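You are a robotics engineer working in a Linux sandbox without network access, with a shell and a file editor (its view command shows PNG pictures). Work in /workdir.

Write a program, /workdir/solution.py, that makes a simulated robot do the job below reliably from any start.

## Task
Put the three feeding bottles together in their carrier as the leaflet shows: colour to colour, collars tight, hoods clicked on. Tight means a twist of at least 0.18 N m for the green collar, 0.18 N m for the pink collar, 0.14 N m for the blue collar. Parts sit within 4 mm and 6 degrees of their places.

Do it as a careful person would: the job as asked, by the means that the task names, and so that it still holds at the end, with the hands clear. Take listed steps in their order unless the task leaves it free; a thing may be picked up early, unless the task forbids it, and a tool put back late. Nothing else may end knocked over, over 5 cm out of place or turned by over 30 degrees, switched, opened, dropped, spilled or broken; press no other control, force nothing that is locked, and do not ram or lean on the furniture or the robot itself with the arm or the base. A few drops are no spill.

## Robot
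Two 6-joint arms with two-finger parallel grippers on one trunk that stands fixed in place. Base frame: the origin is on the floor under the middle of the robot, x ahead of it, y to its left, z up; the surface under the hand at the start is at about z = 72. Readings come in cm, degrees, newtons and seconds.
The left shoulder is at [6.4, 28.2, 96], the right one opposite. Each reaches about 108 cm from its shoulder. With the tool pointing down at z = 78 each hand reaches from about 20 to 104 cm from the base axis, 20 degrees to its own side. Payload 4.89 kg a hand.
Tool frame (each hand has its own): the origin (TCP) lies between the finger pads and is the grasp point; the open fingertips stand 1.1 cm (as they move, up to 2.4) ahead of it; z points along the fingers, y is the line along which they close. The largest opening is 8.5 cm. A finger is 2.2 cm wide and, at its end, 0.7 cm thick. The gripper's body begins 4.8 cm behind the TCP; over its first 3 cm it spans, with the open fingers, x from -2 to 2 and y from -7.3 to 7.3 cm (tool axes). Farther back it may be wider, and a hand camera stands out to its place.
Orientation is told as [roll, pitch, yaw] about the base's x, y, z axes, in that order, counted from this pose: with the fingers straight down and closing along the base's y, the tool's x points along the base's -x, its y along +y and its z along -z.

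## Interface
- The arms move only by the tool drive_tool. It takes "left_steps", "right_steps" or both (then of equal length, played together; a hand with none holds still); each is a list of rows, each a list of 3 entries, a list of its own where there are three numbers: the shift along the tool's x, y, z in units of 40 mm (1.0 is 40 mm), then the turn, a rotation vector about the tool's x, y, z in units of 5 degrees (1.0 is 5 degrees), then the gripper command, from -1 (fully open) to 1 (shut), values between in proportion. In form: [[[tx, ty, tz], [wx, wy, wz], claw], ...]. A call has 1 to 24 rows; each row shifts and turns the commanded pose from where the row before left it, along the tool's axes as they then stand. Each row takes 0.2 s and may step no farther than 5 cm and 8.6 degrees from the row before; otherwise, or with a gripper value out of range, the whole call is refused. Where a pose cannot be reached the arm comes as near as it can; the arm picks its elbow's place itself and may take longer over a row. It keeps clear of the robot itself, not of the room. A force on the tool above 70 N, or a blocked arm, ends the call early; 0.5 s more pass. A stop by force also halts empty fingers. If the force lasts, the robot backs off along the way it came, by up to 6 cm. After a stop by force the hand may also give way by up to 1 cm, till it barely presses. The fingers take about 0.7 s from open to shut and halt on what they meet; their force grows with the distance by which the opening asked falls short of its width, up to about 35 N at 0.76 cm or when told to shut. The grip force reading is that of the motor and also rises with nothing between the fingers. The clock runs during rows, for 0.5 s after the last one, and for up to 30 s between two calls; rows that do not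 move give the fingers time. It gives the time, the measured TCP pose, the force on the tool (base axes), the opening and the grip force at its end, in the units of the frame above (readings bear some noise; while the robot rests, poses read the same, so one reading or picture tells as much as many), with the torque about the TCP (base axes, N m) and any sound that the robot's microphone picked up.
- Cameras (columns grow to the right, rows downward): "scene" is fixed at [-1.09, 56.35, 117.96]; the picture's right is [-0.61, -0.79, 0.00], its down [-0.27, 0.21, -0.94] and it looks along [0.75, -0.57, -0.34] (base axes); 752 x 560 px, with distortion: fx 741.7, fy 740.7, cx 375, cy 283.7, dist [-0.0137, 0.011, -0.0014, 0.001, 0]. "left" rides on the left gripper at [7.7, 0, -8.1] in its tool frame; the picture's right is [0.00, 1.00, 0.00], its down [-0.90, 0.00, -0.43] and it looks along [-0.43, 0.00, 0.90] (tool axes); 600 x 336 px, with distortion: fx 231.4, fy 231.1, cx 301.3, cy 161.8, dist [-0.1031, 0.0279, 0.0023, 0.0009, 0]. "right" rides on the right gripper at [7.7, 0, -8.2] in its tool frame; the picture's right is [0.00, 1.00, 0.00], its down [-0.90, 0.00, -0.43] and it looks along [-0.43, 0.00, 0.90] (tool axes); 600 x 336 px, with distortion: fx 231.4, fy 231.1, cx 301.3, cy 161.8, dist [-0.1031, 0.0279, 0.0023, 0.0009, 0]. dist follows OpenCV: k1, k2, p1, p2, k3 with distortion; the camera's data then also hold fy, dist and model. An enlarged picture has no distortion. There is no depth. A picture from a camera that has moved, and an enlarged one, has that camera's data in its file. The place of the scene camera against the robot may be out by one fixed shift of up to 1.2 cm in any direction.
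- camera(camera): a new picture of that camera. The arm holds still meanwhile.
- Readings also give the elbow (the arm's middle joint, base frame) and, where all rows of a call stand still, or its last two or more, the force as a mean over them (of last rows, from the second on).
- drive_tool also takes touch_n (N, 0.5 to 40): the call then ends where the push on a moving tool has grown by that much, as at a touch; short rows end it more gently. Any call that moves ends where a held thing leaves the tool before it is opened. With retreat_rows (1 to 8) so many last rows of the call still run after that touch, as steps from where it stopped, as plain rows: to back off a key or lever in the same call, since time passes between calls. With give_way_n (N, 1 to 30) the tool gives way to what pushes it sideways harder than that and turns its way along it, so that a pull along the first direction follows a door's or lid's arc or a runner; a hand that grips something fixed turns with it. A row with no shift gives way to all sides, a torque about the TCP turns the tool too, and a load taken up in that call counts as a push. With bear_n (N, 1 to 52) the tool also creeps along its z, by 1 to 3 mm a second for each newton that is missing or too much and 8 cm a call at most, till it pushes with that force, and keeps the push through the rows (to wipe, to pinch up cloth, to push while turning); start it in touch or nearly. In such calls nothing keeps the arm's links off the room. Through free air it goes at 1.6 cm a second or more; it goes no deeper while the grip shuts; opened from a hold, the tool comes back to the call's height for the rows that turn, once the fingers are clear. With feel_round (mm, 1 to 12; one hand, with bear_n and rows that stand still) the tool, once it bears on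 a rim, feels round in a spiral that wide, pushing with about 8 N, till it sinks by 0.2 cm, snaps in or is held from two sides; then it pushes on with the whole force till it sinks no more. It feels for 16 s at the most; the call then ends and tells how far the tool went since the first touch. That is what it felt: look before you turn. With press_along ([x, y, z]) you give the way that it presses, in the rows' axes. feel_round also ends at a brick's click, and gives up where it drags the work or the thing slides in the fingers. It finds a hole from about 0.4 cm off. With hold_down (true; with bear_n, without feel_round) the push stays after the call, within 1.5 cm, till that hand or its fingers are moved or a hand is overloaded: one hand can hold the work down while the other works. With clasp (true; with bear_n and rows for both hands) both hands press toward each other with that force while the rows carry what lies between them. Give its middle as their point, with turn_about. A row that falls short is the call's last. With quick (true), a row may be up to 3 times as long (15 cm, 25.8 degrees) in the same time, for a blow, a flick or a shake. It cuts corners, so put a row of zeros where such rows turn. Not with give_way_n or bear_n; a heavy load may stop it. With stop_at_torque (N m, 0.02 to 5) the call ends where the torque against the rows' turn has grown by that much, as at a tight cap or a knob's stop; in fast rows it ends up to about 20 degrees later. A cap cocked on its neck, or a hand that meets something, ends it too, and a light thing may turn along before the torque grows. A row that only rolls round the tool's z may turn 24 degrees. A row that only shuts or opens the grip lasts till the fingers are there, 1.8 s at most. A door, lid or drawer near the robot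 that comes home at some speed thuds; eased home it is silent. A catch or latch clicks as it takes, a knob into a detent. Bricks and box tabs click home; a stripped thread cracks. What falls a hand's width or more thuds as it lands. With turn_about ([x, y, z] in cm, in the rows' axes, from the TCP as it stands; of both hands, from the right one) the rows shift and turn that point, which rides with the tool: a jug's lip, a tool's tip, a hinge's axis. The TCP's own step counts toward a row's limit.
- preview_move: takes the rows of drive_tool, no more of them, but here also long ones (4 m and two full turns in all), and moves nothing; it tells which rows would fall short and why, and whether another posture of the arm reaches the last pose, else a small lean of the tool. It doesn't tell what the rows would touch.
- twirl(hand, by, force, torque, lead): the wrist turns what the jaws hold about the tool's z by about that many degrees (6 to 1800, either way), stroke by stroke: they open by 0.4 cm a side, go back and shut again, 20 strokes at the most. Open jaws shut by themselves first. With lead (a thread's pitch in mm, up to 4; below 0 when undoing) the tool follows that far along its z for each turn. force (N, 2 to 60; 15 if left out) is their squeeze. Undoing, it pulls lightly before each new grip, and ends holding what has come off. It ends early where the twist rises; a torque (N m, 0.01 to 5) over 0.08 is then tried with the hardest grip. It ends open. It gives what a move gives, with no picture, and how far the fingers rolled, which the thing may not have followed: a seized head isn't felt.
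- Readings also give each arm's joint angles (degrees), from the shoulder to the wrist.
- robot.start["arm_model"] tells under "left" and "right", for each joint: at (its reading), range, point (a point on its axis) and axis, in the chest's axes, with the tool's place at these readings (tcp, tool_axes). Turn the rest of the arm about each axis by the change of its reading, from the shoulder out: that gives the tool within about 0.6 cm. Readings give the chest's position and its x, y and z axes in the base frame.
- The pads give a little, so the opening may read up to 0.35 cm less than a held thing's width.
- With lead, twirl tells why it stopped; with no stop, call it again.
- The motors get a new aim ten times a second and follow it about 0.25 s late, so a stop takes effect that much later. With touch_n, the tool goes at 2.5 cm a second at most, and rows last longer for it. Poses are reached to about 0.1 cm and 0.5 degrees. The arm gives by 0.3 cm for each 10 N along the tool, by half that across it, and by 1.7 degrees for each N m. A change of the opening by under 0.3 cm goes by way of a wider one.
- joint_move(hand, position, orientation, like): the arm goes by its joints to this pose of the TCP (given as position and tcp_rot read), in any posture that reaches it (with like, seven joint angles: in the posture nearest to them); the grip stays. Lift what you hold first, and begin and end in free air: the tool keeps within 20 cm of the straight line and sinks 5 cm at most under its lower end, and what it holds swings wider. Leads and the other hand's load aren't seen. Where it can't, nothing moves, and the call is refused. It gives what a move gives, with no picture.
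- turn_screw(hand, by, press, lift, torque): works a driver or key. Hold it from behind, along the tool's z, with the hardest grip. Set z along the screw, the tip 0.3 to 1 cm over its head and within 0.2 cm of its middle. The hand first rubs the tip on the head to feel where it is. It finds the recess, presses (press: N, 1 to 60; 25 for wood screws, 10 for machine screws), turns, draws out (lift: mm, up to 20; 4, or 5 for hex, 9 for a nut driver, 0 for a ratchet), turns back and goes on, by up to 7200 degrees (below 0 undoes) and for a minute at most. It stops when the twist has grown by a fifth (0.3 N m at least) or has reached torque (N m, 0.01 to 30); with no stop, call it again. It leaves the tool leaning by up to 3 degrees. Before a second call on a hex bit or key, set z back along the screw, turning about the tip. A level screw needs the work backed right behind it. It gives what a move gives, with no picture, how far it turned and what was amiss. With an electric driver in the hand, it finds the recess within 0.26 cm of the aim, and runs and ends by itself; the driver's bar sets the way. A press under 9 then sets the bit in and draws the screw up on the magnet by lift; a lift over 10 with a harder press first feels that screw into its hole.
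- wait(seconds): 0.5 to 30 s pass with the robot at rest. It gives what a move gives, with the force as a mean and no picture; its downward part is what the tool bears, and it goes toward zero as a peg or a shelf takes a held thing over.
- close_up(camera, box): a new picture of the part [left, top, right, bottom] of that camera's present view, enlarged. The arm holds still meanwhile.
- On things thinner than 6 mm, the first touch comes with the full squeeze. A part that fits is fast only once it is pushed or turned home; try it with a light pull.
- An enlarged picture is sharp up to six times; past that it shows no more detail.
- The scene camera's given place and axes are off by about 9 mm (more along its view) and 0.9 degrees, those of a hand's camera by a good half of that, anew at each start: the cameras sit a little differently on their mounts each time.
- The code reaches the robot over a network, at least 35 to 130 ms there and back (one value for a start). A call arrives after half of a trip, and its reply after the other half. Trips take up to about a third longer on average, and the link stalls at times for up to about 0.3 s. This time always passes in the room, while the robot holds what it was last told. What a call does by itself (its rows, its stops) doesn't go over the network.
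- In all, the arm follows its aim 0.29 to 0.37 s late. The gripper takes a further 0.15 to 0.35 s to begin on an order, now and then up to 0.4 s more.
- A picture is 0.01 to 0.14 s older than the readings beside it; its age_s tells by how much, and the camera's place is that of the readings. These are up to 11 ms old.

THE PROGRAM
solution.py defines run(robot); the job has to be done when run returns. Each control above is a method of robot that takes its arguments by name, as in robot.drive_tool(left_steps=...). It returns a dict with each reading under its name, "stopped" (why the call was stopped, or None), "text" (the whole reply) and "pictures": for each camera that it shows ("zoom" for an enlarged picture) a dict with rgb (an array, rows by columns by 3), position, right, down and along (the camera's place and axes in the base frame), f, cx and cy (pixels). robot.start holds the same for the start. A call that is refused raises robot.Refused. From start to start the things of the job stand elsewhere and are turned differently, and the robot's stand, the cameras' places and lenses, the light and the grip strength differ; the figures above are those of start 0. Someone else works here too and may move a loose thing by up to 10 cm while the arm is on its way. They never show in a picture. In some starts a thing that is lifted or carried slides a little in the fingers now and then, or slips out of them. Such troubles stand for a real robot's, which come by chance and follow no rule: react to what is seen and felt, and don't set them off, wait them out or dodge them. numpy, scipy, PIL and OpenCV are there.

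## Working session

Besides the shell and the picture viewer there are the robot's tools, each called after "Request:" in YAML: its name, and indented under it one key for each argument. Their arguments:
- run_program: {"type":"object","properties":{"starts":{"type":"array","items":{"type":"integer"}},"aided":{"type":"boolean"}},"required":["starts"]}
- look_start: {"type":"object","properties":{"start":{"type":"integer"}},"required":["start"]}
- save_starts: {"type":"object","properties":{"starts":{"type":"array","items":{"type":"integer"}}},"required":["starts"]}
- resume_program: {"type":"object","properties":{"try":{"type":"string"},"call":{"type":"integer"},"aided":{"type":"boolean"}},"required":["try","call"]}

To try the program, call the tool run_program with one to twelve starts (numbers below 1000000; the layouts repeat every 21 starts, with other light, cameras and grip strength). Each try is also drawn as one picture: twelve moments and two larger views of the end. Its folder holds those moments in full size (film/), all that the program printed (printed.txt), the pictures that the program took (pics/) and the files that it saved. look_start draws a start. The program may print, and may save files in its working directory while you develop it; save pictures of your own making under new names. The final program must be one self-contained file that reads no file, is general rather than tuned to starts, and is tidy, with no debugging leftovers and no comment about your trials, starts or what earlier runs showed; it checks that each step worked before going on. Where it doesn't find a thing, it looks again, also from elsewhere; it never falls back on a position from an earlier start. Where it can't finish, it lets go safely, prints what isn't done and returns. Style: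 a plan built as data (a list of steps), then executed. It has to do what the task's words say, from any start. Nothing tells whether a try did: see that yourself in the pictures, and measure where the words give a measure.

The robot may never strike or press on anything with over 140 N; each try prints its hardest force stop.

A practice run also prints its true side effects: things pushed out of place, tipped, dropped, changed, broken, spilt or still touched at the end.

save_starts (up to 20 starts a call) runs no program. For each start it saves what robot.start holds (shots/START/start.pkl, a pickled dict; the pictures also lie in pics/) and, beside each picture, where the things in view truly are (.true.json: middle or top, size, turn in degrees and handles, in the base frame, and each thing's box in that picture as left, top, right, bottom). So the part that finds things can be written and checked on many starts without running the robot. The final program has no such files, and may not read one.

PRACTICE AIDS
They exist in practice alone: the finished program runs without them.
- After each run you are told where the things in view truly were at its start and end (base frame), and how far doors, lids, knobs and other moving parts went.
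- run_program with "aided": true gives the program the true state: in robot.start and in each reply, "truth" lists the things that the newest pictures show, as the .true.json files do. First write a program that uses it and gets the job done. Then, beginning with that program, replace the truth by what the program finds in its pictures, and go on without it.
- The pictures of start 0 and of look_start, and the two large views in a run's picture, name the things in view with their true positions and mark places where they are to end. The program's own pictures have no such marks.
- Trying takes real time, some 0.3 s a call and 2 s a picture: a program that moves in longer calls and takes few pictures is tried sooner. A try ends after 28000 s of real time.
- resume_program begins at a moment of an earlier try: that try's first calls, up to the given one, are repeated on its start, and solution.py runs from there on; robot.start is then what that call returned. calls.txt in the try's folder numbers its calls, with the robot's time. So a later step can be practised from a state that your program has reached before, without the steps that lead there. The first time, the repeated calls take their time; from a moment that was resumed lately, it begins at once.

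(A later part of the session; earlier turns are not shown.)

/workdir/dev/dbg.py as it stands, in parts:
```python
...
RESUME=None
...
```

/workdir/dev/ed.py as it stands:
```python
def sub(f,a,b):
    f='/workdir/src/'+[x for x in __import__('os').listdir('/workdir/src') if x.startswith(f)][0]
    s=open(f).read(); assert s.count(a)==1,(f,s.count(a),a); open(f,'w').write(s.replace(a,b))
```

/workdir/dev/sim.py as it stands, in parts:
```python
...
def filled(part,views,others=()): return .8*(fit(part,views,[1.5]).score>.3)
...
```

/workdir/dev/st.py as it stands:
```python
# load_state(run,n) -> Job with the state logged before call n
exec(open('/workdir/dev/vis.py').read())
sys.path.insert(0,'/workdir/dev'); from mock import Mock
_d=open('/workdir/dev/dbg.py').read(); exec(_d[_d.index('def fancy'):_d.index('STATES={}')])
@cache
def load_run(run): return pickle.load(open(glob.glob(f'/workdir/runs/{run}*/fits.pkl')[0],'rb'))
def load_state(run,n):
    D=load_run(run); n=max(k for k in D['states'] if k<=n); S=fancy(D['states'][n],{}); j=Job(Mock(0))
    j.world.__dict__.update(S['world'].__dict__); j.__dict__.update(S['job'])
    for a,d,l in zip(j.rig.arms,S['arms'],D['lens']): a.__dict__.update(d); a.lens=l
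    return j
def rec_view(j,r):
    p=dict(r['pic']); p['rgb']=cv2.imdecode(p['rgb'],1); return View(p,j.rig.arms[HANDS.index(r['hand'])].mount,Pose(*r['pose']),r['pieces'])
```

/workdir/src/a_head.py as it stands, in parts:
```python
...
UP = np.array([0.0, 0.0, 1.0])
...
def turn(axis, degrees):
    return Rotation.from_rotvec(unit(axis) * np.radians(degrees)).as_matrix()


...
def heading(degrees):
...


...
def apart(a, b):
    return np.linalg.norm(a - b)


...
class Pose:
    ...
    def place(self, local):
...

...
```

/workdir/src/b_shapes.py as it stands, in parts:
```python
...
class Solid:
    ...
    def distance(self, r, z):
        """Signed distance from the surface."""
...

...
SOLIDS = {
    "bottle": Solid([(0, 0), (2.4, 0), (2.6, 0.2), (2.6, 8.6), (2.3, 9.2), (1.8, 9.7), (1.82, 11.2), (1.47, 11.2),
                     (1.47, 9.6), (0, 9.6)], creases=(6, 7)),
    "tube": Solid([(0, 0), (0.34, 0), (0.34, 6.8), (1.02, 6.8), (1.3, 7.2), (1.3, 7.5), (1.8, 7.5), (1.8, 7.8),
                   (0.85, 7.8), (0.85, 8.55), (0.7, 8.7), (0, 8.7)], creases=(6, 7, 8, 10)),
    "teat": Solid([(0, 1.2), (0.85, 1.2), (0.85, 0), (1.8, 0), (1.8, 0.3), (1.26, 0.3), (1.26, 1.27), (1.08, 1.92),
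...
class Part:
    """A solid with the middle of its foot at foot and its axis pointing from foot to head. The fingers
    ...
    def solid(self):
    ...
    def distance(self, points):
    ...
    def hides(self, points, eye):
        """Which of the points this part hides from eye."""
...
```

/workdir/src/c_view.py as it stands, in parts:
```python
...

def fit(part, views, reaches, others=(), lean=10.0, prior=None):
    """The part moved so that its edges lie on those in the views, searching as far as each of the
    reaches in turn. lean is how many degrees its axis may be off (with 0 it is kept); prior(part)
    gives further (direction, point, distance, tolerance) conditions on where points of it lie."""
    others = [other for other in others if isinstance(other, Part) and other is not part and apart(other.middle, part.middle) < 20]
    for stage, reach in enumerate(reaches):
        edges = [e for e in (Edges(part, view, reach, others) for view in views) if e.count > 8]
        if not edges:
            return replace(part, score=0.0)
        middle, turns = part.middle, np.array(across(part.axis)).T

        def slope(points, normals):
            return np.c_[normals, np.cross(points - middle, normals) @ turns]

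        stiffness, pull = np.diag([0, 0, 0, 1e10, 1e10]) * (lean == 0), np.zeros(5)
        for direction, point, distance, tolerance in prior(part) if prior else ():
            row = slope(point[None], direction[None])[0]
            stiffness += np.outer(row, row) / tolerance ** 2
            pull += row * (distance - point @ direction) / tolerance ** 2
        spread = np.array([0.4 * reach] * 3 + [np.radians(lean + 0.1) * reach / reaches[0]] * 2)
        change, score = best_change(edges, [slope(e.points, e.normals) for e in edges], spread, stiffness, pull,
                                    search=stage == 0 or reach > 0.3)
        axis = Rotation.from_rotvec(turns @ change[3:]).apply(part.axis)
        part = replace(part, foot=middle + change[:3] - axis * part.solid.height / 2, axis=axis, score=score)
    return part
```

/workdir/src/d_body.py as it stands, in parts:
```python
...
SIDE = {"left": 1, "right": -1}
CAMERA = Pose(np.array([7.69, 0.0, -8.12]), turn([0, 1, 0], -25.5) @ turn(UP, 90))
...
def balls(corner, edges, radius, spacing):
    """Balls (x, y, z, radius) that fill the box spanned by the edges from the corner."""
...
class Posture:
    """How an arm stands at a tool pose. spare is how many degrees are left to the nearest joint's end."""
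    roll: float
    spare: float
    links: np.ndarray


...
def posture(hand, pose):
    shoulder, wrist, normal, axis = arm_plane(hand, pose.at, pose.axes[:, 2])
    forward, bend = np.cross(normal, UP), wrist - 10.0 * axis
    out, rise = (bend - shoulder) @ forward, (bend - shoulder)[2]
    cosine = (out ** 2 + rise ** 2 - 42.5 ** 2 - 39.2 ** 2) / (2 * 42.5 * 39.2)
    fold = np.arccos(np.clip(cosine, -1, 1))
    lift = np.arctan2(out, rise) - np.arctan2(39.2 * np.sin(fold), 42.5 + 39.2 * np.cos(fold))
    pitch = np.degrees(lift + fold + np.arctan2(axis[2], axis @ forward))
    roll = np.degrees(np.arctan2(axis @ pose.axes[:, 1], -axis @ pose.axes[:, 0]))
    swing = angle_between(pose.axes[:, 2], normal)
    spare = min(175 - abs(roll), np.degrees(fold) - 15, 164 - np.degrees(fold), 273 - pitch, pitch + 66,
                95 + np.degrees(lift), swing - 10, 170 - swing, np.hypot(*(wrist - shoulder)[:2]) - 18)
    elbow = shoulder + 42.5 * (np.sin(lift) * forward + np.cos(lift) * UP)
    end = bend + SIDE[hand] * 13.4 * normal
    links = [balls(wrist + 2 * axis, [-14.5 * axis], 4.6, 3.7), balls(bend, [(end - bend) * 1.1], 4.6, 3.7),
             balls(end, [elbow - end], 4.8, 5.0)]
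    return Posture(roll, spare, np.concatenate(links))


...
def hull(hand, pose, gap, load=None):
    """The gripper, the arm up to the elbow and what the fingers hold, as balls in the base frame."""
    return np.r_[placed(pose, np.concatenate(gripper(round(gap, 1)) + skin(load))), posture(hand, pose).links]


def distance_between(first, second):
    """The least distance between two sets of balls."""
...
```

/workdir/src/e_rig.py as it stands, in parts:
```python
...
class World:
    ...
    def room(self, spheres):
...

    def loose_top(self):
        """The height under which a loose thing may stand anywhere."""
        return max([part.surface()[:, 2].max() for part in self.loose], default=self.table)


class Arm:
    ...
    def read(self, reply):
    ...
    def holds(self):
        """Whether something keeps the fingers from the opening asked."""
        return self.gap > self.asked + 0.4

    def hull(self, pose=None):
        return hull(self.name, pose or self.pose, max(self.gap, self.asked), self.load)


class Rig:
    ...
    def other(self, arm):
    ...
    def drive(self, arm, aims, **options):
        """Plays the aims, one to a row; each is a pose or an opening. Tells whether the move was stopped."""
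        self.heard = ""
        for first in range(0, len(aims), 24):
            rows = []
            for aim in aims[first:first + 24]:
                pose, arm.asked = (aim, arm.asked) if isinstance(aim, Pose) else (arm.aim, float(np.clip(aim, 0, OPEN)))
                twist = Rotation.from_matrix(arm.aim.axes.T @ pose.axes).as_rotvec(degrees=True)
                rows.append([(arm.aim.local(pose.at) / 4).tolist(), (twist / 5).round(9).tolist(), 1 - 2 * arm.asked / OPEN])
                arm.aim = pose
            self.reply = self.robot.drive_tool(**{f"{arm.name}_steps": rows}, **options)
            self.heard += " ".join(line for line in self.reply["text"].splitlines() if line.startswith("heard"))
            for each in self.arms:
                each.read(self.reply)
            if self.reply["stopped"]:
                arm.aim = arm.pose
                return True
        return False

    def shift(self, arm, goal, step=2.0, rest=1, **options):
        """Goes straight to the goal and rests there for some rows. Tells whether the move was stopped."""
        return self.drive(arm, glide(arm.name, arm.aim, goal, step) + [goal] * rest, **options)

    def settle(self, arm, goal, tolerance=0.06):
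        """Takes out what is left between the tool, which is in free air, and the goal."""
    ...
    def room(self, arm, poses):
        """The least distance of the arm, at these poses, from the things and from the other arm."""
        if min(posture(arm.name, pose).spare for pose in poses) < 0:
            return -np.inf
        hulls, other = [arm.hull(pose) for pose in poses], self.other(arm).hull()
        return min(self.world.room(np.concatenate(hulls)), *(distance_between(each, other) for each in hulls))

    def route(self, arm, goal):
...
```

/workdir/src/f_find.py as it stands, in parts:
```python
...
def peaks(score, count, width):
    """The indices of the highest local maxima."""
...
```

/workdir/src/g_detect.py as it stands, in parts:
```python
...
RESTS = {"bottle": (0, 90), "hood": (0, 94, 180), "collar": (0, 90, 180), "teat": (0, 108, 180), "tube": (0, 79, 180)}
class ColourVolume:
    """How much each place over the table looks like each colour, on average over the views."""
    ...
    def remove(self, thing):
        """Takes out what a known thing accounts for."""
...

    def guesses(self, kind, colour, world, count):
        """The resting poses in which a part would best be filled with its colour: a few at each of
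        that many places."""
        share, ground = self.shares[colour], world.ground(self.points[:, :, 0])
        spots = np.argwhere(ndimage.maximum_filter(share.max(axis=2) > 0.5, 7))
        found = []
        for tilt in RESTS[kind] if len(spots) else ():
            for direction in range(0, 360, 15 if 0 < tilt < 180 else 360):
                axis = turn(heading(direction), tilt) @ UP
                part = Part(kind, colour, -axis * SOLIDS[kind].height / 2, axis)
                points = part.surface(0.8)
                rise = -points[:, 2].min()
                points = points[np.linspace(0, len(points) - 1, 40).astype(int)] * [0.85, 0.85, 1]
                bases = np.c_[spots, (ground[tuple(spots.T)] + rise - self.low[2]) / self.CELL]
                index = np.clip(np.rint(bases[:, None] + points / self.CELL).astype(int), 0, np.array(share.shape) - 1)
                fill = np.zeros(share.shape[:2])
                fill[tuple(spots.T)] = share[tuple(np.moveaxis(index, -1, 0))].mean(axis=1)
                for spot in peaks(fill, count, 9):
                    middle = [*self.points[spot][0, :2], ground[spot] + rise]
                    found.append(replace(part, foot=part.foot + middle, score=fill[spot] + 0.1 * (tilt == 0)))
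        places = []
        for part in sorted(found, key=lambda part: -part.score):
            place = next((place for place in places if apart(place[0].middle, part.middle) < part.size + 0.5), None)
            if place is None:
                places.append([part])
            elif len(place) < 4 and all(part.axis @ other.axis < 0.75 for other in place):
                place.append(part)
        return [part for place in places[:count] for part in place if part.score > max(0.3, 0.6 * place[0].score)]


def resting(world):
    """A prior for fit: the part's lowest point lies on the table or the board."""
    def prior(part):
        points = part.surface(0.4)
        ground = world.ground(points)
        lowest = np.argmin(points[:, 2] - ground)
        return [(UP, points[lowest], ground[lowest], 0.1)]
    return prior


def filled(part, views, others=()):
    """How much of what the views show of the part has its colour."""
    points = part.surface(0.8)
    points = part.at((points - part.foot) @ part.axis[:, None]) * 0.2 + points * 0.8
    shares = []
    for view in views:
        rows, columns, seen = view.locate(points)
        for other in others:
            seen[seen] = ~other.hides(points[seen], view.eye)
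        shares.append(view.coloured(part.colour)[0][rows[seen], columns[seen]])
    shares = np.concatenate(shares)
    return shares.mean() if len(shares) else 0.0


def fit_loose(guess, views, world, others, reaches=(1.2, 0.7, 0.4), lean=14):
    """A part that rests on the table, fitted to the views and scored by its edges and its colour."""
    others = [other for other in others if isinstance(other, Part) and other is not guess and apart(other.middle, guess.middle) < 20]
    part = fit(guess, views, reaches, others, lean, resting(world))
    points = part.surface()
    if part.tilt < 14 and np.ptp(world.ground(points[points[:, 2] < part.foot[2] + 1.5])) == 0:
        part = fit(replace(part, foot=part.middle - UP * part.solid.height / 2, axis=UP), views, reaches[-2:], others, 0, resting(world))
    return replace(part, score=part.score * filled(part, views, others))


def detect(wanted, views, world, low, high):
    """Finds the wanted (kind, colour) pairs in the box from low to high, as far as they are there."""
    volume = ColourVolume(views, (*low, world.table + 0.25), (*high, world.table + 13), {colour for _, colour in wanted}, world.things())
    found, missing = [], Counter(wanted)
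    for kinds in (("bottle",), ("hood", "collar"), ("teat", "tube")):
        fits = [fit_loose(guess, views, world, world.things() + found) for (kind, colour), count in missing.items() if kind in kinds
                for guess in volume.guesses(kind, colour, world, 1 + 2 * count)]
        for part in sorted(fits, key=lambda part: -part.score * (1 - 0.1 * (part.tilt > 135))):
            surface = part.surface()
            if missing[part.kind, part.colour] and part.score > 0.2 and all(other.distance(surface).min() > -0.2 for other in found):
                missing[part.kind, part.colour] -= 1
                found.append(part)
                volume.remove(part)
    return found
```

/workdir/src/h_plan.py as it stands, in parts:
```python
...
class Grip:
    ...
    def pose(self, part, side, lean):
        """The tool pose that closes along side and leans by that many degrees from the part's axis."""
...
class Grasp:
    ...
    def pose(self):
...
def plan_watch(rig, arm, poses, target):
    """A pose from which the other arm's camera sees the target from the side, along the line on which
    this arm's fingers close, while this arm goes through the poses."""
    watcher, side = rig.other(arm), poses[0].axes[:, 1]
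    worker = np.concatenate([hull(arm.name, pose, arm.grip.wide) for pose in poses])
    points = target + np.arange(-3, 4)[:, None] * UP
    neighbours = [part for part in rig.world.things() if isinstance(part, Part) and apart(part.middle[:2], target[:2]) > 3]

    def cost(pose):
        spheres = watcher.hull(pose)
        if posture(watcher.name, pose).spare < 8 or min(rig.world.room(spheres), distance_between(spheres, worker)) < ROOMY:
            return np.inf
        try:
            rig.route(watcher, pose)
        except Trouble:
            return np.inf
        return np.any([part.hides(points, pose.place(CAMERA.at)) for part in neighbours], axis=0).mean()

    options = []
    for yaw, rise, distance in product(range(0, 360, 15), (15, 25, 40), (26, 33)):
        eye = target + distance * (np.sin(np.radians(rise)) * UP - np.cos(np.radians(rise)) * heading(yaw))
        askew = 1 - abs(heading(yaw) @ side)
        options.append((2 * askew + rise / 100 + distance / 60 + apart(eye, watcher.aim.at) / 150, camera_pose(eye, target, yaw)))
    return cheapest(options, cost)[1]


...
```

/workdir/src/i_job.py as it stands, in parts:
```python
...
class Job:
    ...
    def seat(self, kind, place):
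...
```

```bash
cd /workdir
cat > /tmp/e1.py <<'E'
exec(open('/workdir/dev/ed.py').read())
sub('b','''(1.47, 9.6), (0, 9.6)], creases''','''(1.47, 3.3), (0, 3.3)], creases''')
sub('d','''    """How an arm stands at a tool pose. spare is how many degrees are left to the nearest joint's end."""
    roll: float
    spare: float
    links: np.ndarray
''','''    """How an arm stands at a tool pose. spare is how many degrees are left to the nearest joint's end;
    lower and upper are the arm below and above the elbow, as balls."""
    roll: float
    spare: float
    lower: np.ndarray
    upper: np.ndarray
''')
sub('d','''    end = bend + SIDE[hand] * 13.4 * normal
    links = [balls(wrist + 2 * axis, [-14.5 * axis], 4.6, 3.7), balls(bend, [(end - bend) * 1.1], 4.6, 3.7),
             balls(end, [elbow - end], 4.8, 5.0)]
    return Posture(roll, spare, np.concatenate(links))
''','''    offset = SIDE[hand] * 13.4 * normal
    lower = [balls(wrist + 2 * axis, [-14.5 * axis], 4.8, 3.7), balls(bend, [offset], 4.8, 3.7),
             balls(bend + offset, [elbow - bend - offset], 7.5, 6.0)]
    upper = [balls(shoulder - offset, [elbow - shoulder], 6.5, 6.0), *(balls(joint, [-1.5 * offset], 6.5, 6.0) for joint in (shoulder, elbow))]
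    return Posture(roll, spare, np.concatenate(lower), np.concatenate(upper))
''')
sub('d','posture(hand, pose).links]','posture(hand, pose).lower]')
sub('e','''        return self.gap > self.asked + 0.4

    def hull(self, pose=None):
        return hull(self.name, pose or self.pose, max(self.gap, self.asked), self.load)
''','''        return self.gap > self.asked + 0.17

    def hull(self, pose=None):
        return hull(self.name, pose or self.pose, max(self.gap, self.asked), self.load)

    def body(self, pose=None):
        """The hull with the upper arm."""
        return np.r_[self.hull(pose), posture(self.name, pose or self.pose).upper]
''')
sub('e','''        hulls, other = [arm.hull(pose) for pose in poses], self.other(arm).hull()
        return min(self.world.room(np.concatenate(hulls)), *(distance_between(each, other) for each in hulls))
''','''        hulls, other = [arm.hull(pose) for pose in poses], self.other(arm).body()
        return min(self.world.room(np.concatenate(hulls)), *(distance_between(each, other) for each in hulls))
''')
sub('e','''        self.heard = ""
        for first''','''        for first''')
sub('e','''            if self.reply["stopped"]:
                arm.aim = arm.pose
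                return True
        return False
''','''            if self.reply["stopped"]:
                arm.aim = arm.pose
                return True
        return False

    def feel_in(self, arm, force):
        """Presses the load down, feeling round for the way in."""
        self.drive(arm, [arm.aim] * 3, bear_n=force, feel_round=3, press_along=(-UP @ arm.aim.axes).tolist())
        arm.aim = arm.pose
''')
# detection
sub('g','''    def guesses(self, kind, colour, world, count):
        """The resting poses in which a part would best be filled with its colour: a few at each of
        that many places."""
        share, ground = self.shares[colour], world.ground(self.points[:, :, 0])
        spots = np.argwhere(ndimage.maximum_filter(share.max(axis=2) > 0.5, 7))
        found = []
        for tilt in RESTS[kind] if len(spots) else ():
            for direction in range(0, 360, 15 if 0 < tilt < 180 else 360):
                axis = turn(heading(direction), tilt) @ UP
                part = Part(kind, colour, -axis * SOLIDS[kind].height / 2, axis)
                points = part.surface(0.8)
                rise = -points[:, 2].min()
                points = points[np.linspace(0, len(points) - 1, 40).astype(int)] * [0.85, 0.85, 1]
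                bases = np.c_[spots, (ground[tuple(spots.T)] + rise - self.low[2]) / self.CELL]
                index = np.clip(np.rint(bases[:, None] + points / self.CELL).astype(int), 0, np.array(share.shape) - 1)
                fill = np.zeros(share.shape[:2])
                fill[tuple(spots.T)] = share[tuple(np.moveaxis(index, -1, 0))].mean(axis=1)
                for spot in peaks(fill, count, 9):
                    middle = [*self.points[spot][0, :2], ground[spot] + rise]
                    found.append(replace(part, foot=part.foot + middle, score=fill[spot] + 0.1 * (tilt == 0)))
        places = []
''','''    def guesses(self, kind, colour, world, count, perched=False):
        """The poses in which a part would best be filled with its colour: a few at each of that many
        places. They rest on the ground or, if perched, are at any height and tilt."""
        share = self.shares[colour]
        if perched:
            middles, tilts, step = self.points[ndimage.maximum_filter(share > 0.5, 3)], range(0, 181, 30), 30
        else:
            middles, tilts, step = self.points[ndimage.maximum_filter(share.max(axis=2) > 0.5, 7), 0], RESTS[kind], 15
        found, ground = [], world.ground(middles)
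        for tilt in tilts if len(middles) else ():
            for direction in range(0, 360, step if 0 < tilt < 180 else 360):
                axis = turn(heading(direction), tilt) @ UP
                part = Part(kind, colour, -axis * SOLIDS[kind].height / 2, axis)
                points = part.surface(0.8)
                if not perched:
                    middles[:, 2] = ground - points[:, 2].min()
                points = points[np.linspace(0, len(points) - 1, 40).astype(int)] * [0.85, 0.85, 1]
                index = np.rint((middles[:, None] + points - self.low) / self.CELL).astype(int)
                fill = share.ravel()[np.ravel_multi_index(index.T, share.shape, mode="clip")].mean(axis=0)
                for _ in range(count):
                    best = np.argmax(fill)
                    found.append(replace(part, foot=part.foot + middles[best], score=fill[best] + 0.1 * (tilt == 0)))
                    fill[np.linalg.norm(middles - middles[best], axis=1) < 2.5] = 0
        places = []
''')
sub('g','''def resting(world):
    """A prior for fit: the part's lowest point lies on the table or the board."""
    def prior(part):
        points = part.surface(0.4)
        ground = world.ground(points)
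        lowest = np.argmin(points[:, 2] - ground)
        return [(UP, points[lowest], ground[lowest], 0.1)]
    return prior


''','')
sub('g','''def fit_loose(guess, views, world, others, reaches=(1.2, 0.7, 0.4), lean=14):
    """A part that rests on the table, fitted to the views and scored by its edges and its colour."""
    others = [other for other in others if isinstance(other, Part) and other is not guess and apart(other.middle, guess.middle) < 20]
    part = fit(guess, views, reaches, others, lean, resting(world))
    points = part.surface()
    if part.tilt < 14 and np.ptp(world.ground(points[points[:, 2] < part.foot[2] + 1.5])) == 0:
        part = fit(replace(part, foot=part.middle - UP * part.solid.height / 2, axis=UP), views, reaches[-2:], others, 0, resting(world))
    return replace(part, score=part.score * filled(part, views, others))


def detect(wanted, views, world, low, high):
    """Finds the wanted (kind, colour) pairs in the box from low to high, as far as they are there."""
    volume = ColourVolume(views, (*low, world.table + 0.25), (*high, world.table + 13), {colour for _, colour in wanted}, world.things())
    found, missing = [], Counter(wanted)
    for kinds in (("bottle",), ("hood", "collar"), ("teat", "tube")):
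        fits = [fit_loose(guess, views, world, world.things() + found) for (kind, colour), count in missing.items() if kind in kinds
                for guess in volume.guesses(kind, colour, world, 1 + 2 * count)]
        for part in sorted(fits, key=lambda part: -part.score * (1 - 0.1 * (part.tilt > 135))):
            surface = part.surface()
            if missing[part.kind, part.colour] and part.score > 0.2 and all(other.distance(surface).min() > -0.2 for other in found):
                missing[part.kind, part.colour] -= 1
                found.append(part)
                volume.remove(part)
    return found
''','''def evident(part, views, things):
    """Whether the views show the part there, by its colour or by its edges."""
    return filled(part, views, things) > 0.3 or fit(part, views, (0.2,), things, lean=0).score > 0.35


def fit_loose(guess, views, world, things, reaches=(1.2, 0.7, 0.4), lean=14):
    """A loose part fitted to the views, and scored by its edges and its colour. A guess that rests on
    the ground stays on it."""
    def resting(part):
        point = world.lowest(part)
        return [(UP, point, world.ground(point), 0.1)]

    things, prior = neighbours(guess, things), None if world.perched(guess) else resting
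    part = fit(guess, views, reaches, things, lean, prior)
    points, upright = part.surface(), UP * np.sign(part.axis[2])
    if prior and abs(part.axis[2]) > 0.97 and np.ptp(world.ground(points[points[:, 2] < points[:, 2].min() + 1.5])) == 0:
        part = fit(replace(part, foot=part.middle - upright * part.solid.height / 2, axis=upright), views, reaches[-2:], things, 0, prior)
    return replace(part, score=part.score * filled(part, views, things))


def detect(wanted, views, world, seats):
    """Finds the wanted (kind, colour) pairs, as far as they are there: first those that plainly rest on
    the ground, then those that may be perched on something, such as on one of the seats."""
    middle, top = world.board.pose.at, max(part.middle[2] + 7 for part in seats)
    volume = ColourVolume(views, [*middle[:2] - [26, 62], world.table + 0.25], [*middle[:2] + [34, 62], top],
                          {colour for _, colour in wanted}, world.things())
    found, missing = [], Counter(wanted)
    for perched, kinds in product((False, True), (("bottle",), ("hood", "collar"), ("teat", "tube"))):
        guesses = []
        for (kind, colour), count in missing.items():
            if kind in kinds and count:
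                guesses += volume.guesses(kind, colour, world, 1 + 2 * count)
                if perched:
                    guesses += volume.guesses(kind, colour, world, 1 + count, perched)
                    guesses += [replace(seat, colour=colour) for seat in seats if seat.kind == kind]
        fits = [fit_loose(guess, views, world, world.things() + found) for guess in guesses]
        for part in sorted(fits, key=lambda part: -part.score * (1 - 0.1 * (part.tilt > 135) - 0.15 * world.perched(part))):
            surface = part.surface()
            if (missing[part.kind, part.colour] and part.score > (0.2 if perched else 0.42)
                    and all(thing.distance(surface).min() > -0.45 for thing in found + list(world.mounted.values()))):
                missing[part.kind, part.colour] -= 1
                found.append(part)
                volume.remove(part)
    return found
''')
sub('g','''def filled(part, views, others=()):
    """How much of what the views show of the part has its colour."""
    points = part.surface(0.8)
''','''def filled(part, views, things):
    """How much of what the views show of the part has its colour."""
    points, others = part.surface(0.8), neighbours(part, things)
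''')
sub('c','''def fit(part, views, reaches, others=(), lean=10.0, prior=None):''','''def neighbours(part, things):
    """The things that may hide some of the part."""
    return [thing for thing in things if isinstance(thing, Part) and thing is not part and apart(thing.middle, part.middle) < 20]


def fit(part, views, reaches, things=(), lean=10.0, prior=None):''')
sub('c','''    others = [other for other in others if isinstance(other, Part) and other is not part and apart(other.middle, part.middle) < 20]
''','''    others = neighbours(part, things)
''')
sub('e','''    def loose_top(self):''','''    def lowest(self, part):
        """The point of the part that is nearest to the ground under it."""
        points = part.surface(0.4)
        return points[np.argmin(points[:, 2] - self.ground(points))]

    def perched(self, part):
        """Whether the part is on something other than the table and the board."""
        point = self.lowest(part)
        return point[2] > self.ground(point) + 0.35

    def loose_top(self):''')
sub('h','''        return np.any([part.hides(points, pose.place(CAMERA.at)) for part in neighbours], axis=0).mean()''','''        return np.any([part.hides(points, pose.place(CAMERA.at)) for part in beside], axis=0).mean()''')
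sub('h','''    neighbours = [part for''','''    beside = [part for''')
E
python3 /tmp/e1.py; grep -n "links\|resting\|filled(" src/*.py dev/sim.py dev/c6.py dev/p1.py | cut -c1-160; cat dev/c6.py dev/mkworld.py
```

```text
src/g_detect.py:71:def filled(part, views, things):
src/g_detect.py:87:    return filled(part, views, things) > 0.3 or fit(part, views, (0.2,), things, lean=0).score > 0.35
src/g_detect.py:93:    def resting(part):
src/g_detect.py:97:    things, prior = neighbours(guess, things), None if world.perched(guess) else resting
src/g_detect.py:102:    return replace(part, score=part.score * filled(part, views, things))
src/i_job.py:117:                if Edges(part, view, 0.5, others).share > 0.7 and filled(part, [view], others) < 0.2:
dev/sim.py:60:def filled(part,views,others=()): return .8*(fit(part,views,[1.5]).score>.3)
exec(open('/workdir/dev/vis.py').read())
for s in map(int,sys.argv[1:]):
    V,W,w,T=load_world(s); W=[v for v in W if v.tag[0]=='S']; t=time.time(); DEBUG.clear(); c=w.carrier.pose.at
    P=detect(WANT,W,w,c[:2]+[-30,-58],c[:2]+[26,58]); print(s,len(P),round(time.time()-t,1))
    for p in P:
        t=match(p,T); e=p.middle-t['centre']; F=[f for f in DEBUG if p in f][0]
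        alt=max([f.score for f in F if all(apart(f.middle,q.middle)>.7 or f.axis@q.axis<.95 for q in P if q.kind==p.kind)],default=0)
        if np.abs(e).max()>0.2 or abs(p.tilt-t['tilt'])>4 or alt>0.7*p.score or p.score<0.3: print('  ',p.name,e.round(2),round(p.tilt),t['tilt'],'sc %.2f alt %.2f'%(p.score,alt))
    print('   ',' '.join('%.2f'%(p.score) for p in P))
exec(open('/workdir/dev/vis.py').read())
for s in SV:
    V,W,w,T=load_world(s); L=w.fixed[-1]
    pickle.dump(dict(c=w.carrier.pose.at,leaf=(L.pose.at,L.pose.axes),parts=pickle.load(open(f'/tmp/w{s}.pkl','rb'))),open(f'/workdir/dev/worlds/{s}.pkl','wb'))
```

```bash
cd /workdir && for s in 1 2 4 5 6 7; do awk '/^>tighten/{t=1} /^>put/{t=0} t&&/standing.*collar/{a=substr($2,2)} t&&/torque grew/{printf "%d:%s ", ($2-a), $0 ~ /row/ ? gensub(/.*row ([0-9]+).*/,"\\1",1) : ""} t&&/stroke/{printf "(%d) | ", substr($2,2)-a}' runs/018_start$s/log.txt 2>/dev/null || python3 - $s <<'E'
import re,sys
t=0
for l in open(f'/workdir/runs/018_start{sys.argv[1]}/log.txt'):
    if l.startswith('>'): t=l.startswith('>tighten')
    if not t: continue
    n=re.search(r'# ?(\d+)',l); n=int(n.group(1)) if n else 0
    if 'standing' in l and 'collar' in l: a=n
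    if 'torque grew' in l: print(n-a,'row',re.search(r'row (\d+)',l).group(1),end=' ')
    if 'stroke' in l: print(f'({n-a})',end=' | ')
E
echo; done
```

```text
41:4 (46) | 40:5 (48) | 39:11 45:2 (48) | 
39:4 (46) | 38:4 (44) | 35:11 42:2 (45) | 
36:5 (42) | 38:5 (43) | 38:11 45:2 (48) | 
38:5 (44) | 38:5 (43) | 36:11 42:2 (46) | 
42:5 (47) | 41:5 (46) | 38:11 45:2 (48) | 
43:4 (52) | 42:4 (44) | 38:11 44:2 (51) | 
```

```bash
cd /workdir && wc -l src/* dev/*.py && cat dev/mk.sh dev/ed.py
```

```text
    92 src/a_head.py
   244 src/b_shapes.py
   211 src/c_view.py
   127 src/d_body.py
   195 src/e_rig.py
   105 src/f_find.py
   130 src/g_detect.py
   225 src/h_plan.py
   343 src/i_job.py
    47 src/j_run.py
    46 dev/c1.py
    13 dev/c10.py
    18 dev/c2.py
     9 dev/c3.py
     9 dev/c4.py
    28 dev/c5.py
     9 dev/c6.py
    10 dev/c7.py
     3 dev/c8.py
    15 dev/c9.py
   103 dev/dbg.py
    19 dev/e1.py
    29 dev/e2.py
    25 dev/e3.py
    41 dev/e4.py
    39 dev/e5.py
    30 dev/e6.py
    33 dev/e7.py
    20 dev/e8.py
     3 dev/ed.py
    17 dev/fv.py
    16 dev/h1.py
     5 dev/h2.py
    14 dev/h3.py
    10 dev/lay.py
    58 dev/lib0.py
     4 dev/mkworld.py
    26 dev/mock.py
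    12 dev/mont.py
    13 dev/mt.py
    30 dev/p1.py
    21 dev/rect.py
    12 dev/rect2.py
    69 dev/sim.py
    13 dev/st.py
    19 dev/t1.py
    14 dev/t2.py
     8 dev/t3.py
     5 dev/t4.py
    12 dev/t5.py
    54 dev/vis.py
  2653 total
#!/bin/bash
# mk.sh [extra files]: solution.py = src/*.py + extras
cd /workdir; cat src/*.py "$@" > solution.py; python -c "import ast;ast.parse(open('solution.py').read())" && wc -l solution.py
def sub(f,a,b):
    f='/workdir/src/'+[x for x in __import__('os').listdir('/workdir/src') if x.startswith(f)][0]
    s=open(f).read(); assert s.count(a)==1,(f,s.count(a),a); open(f,'w').write(s.replace(a,b))
```

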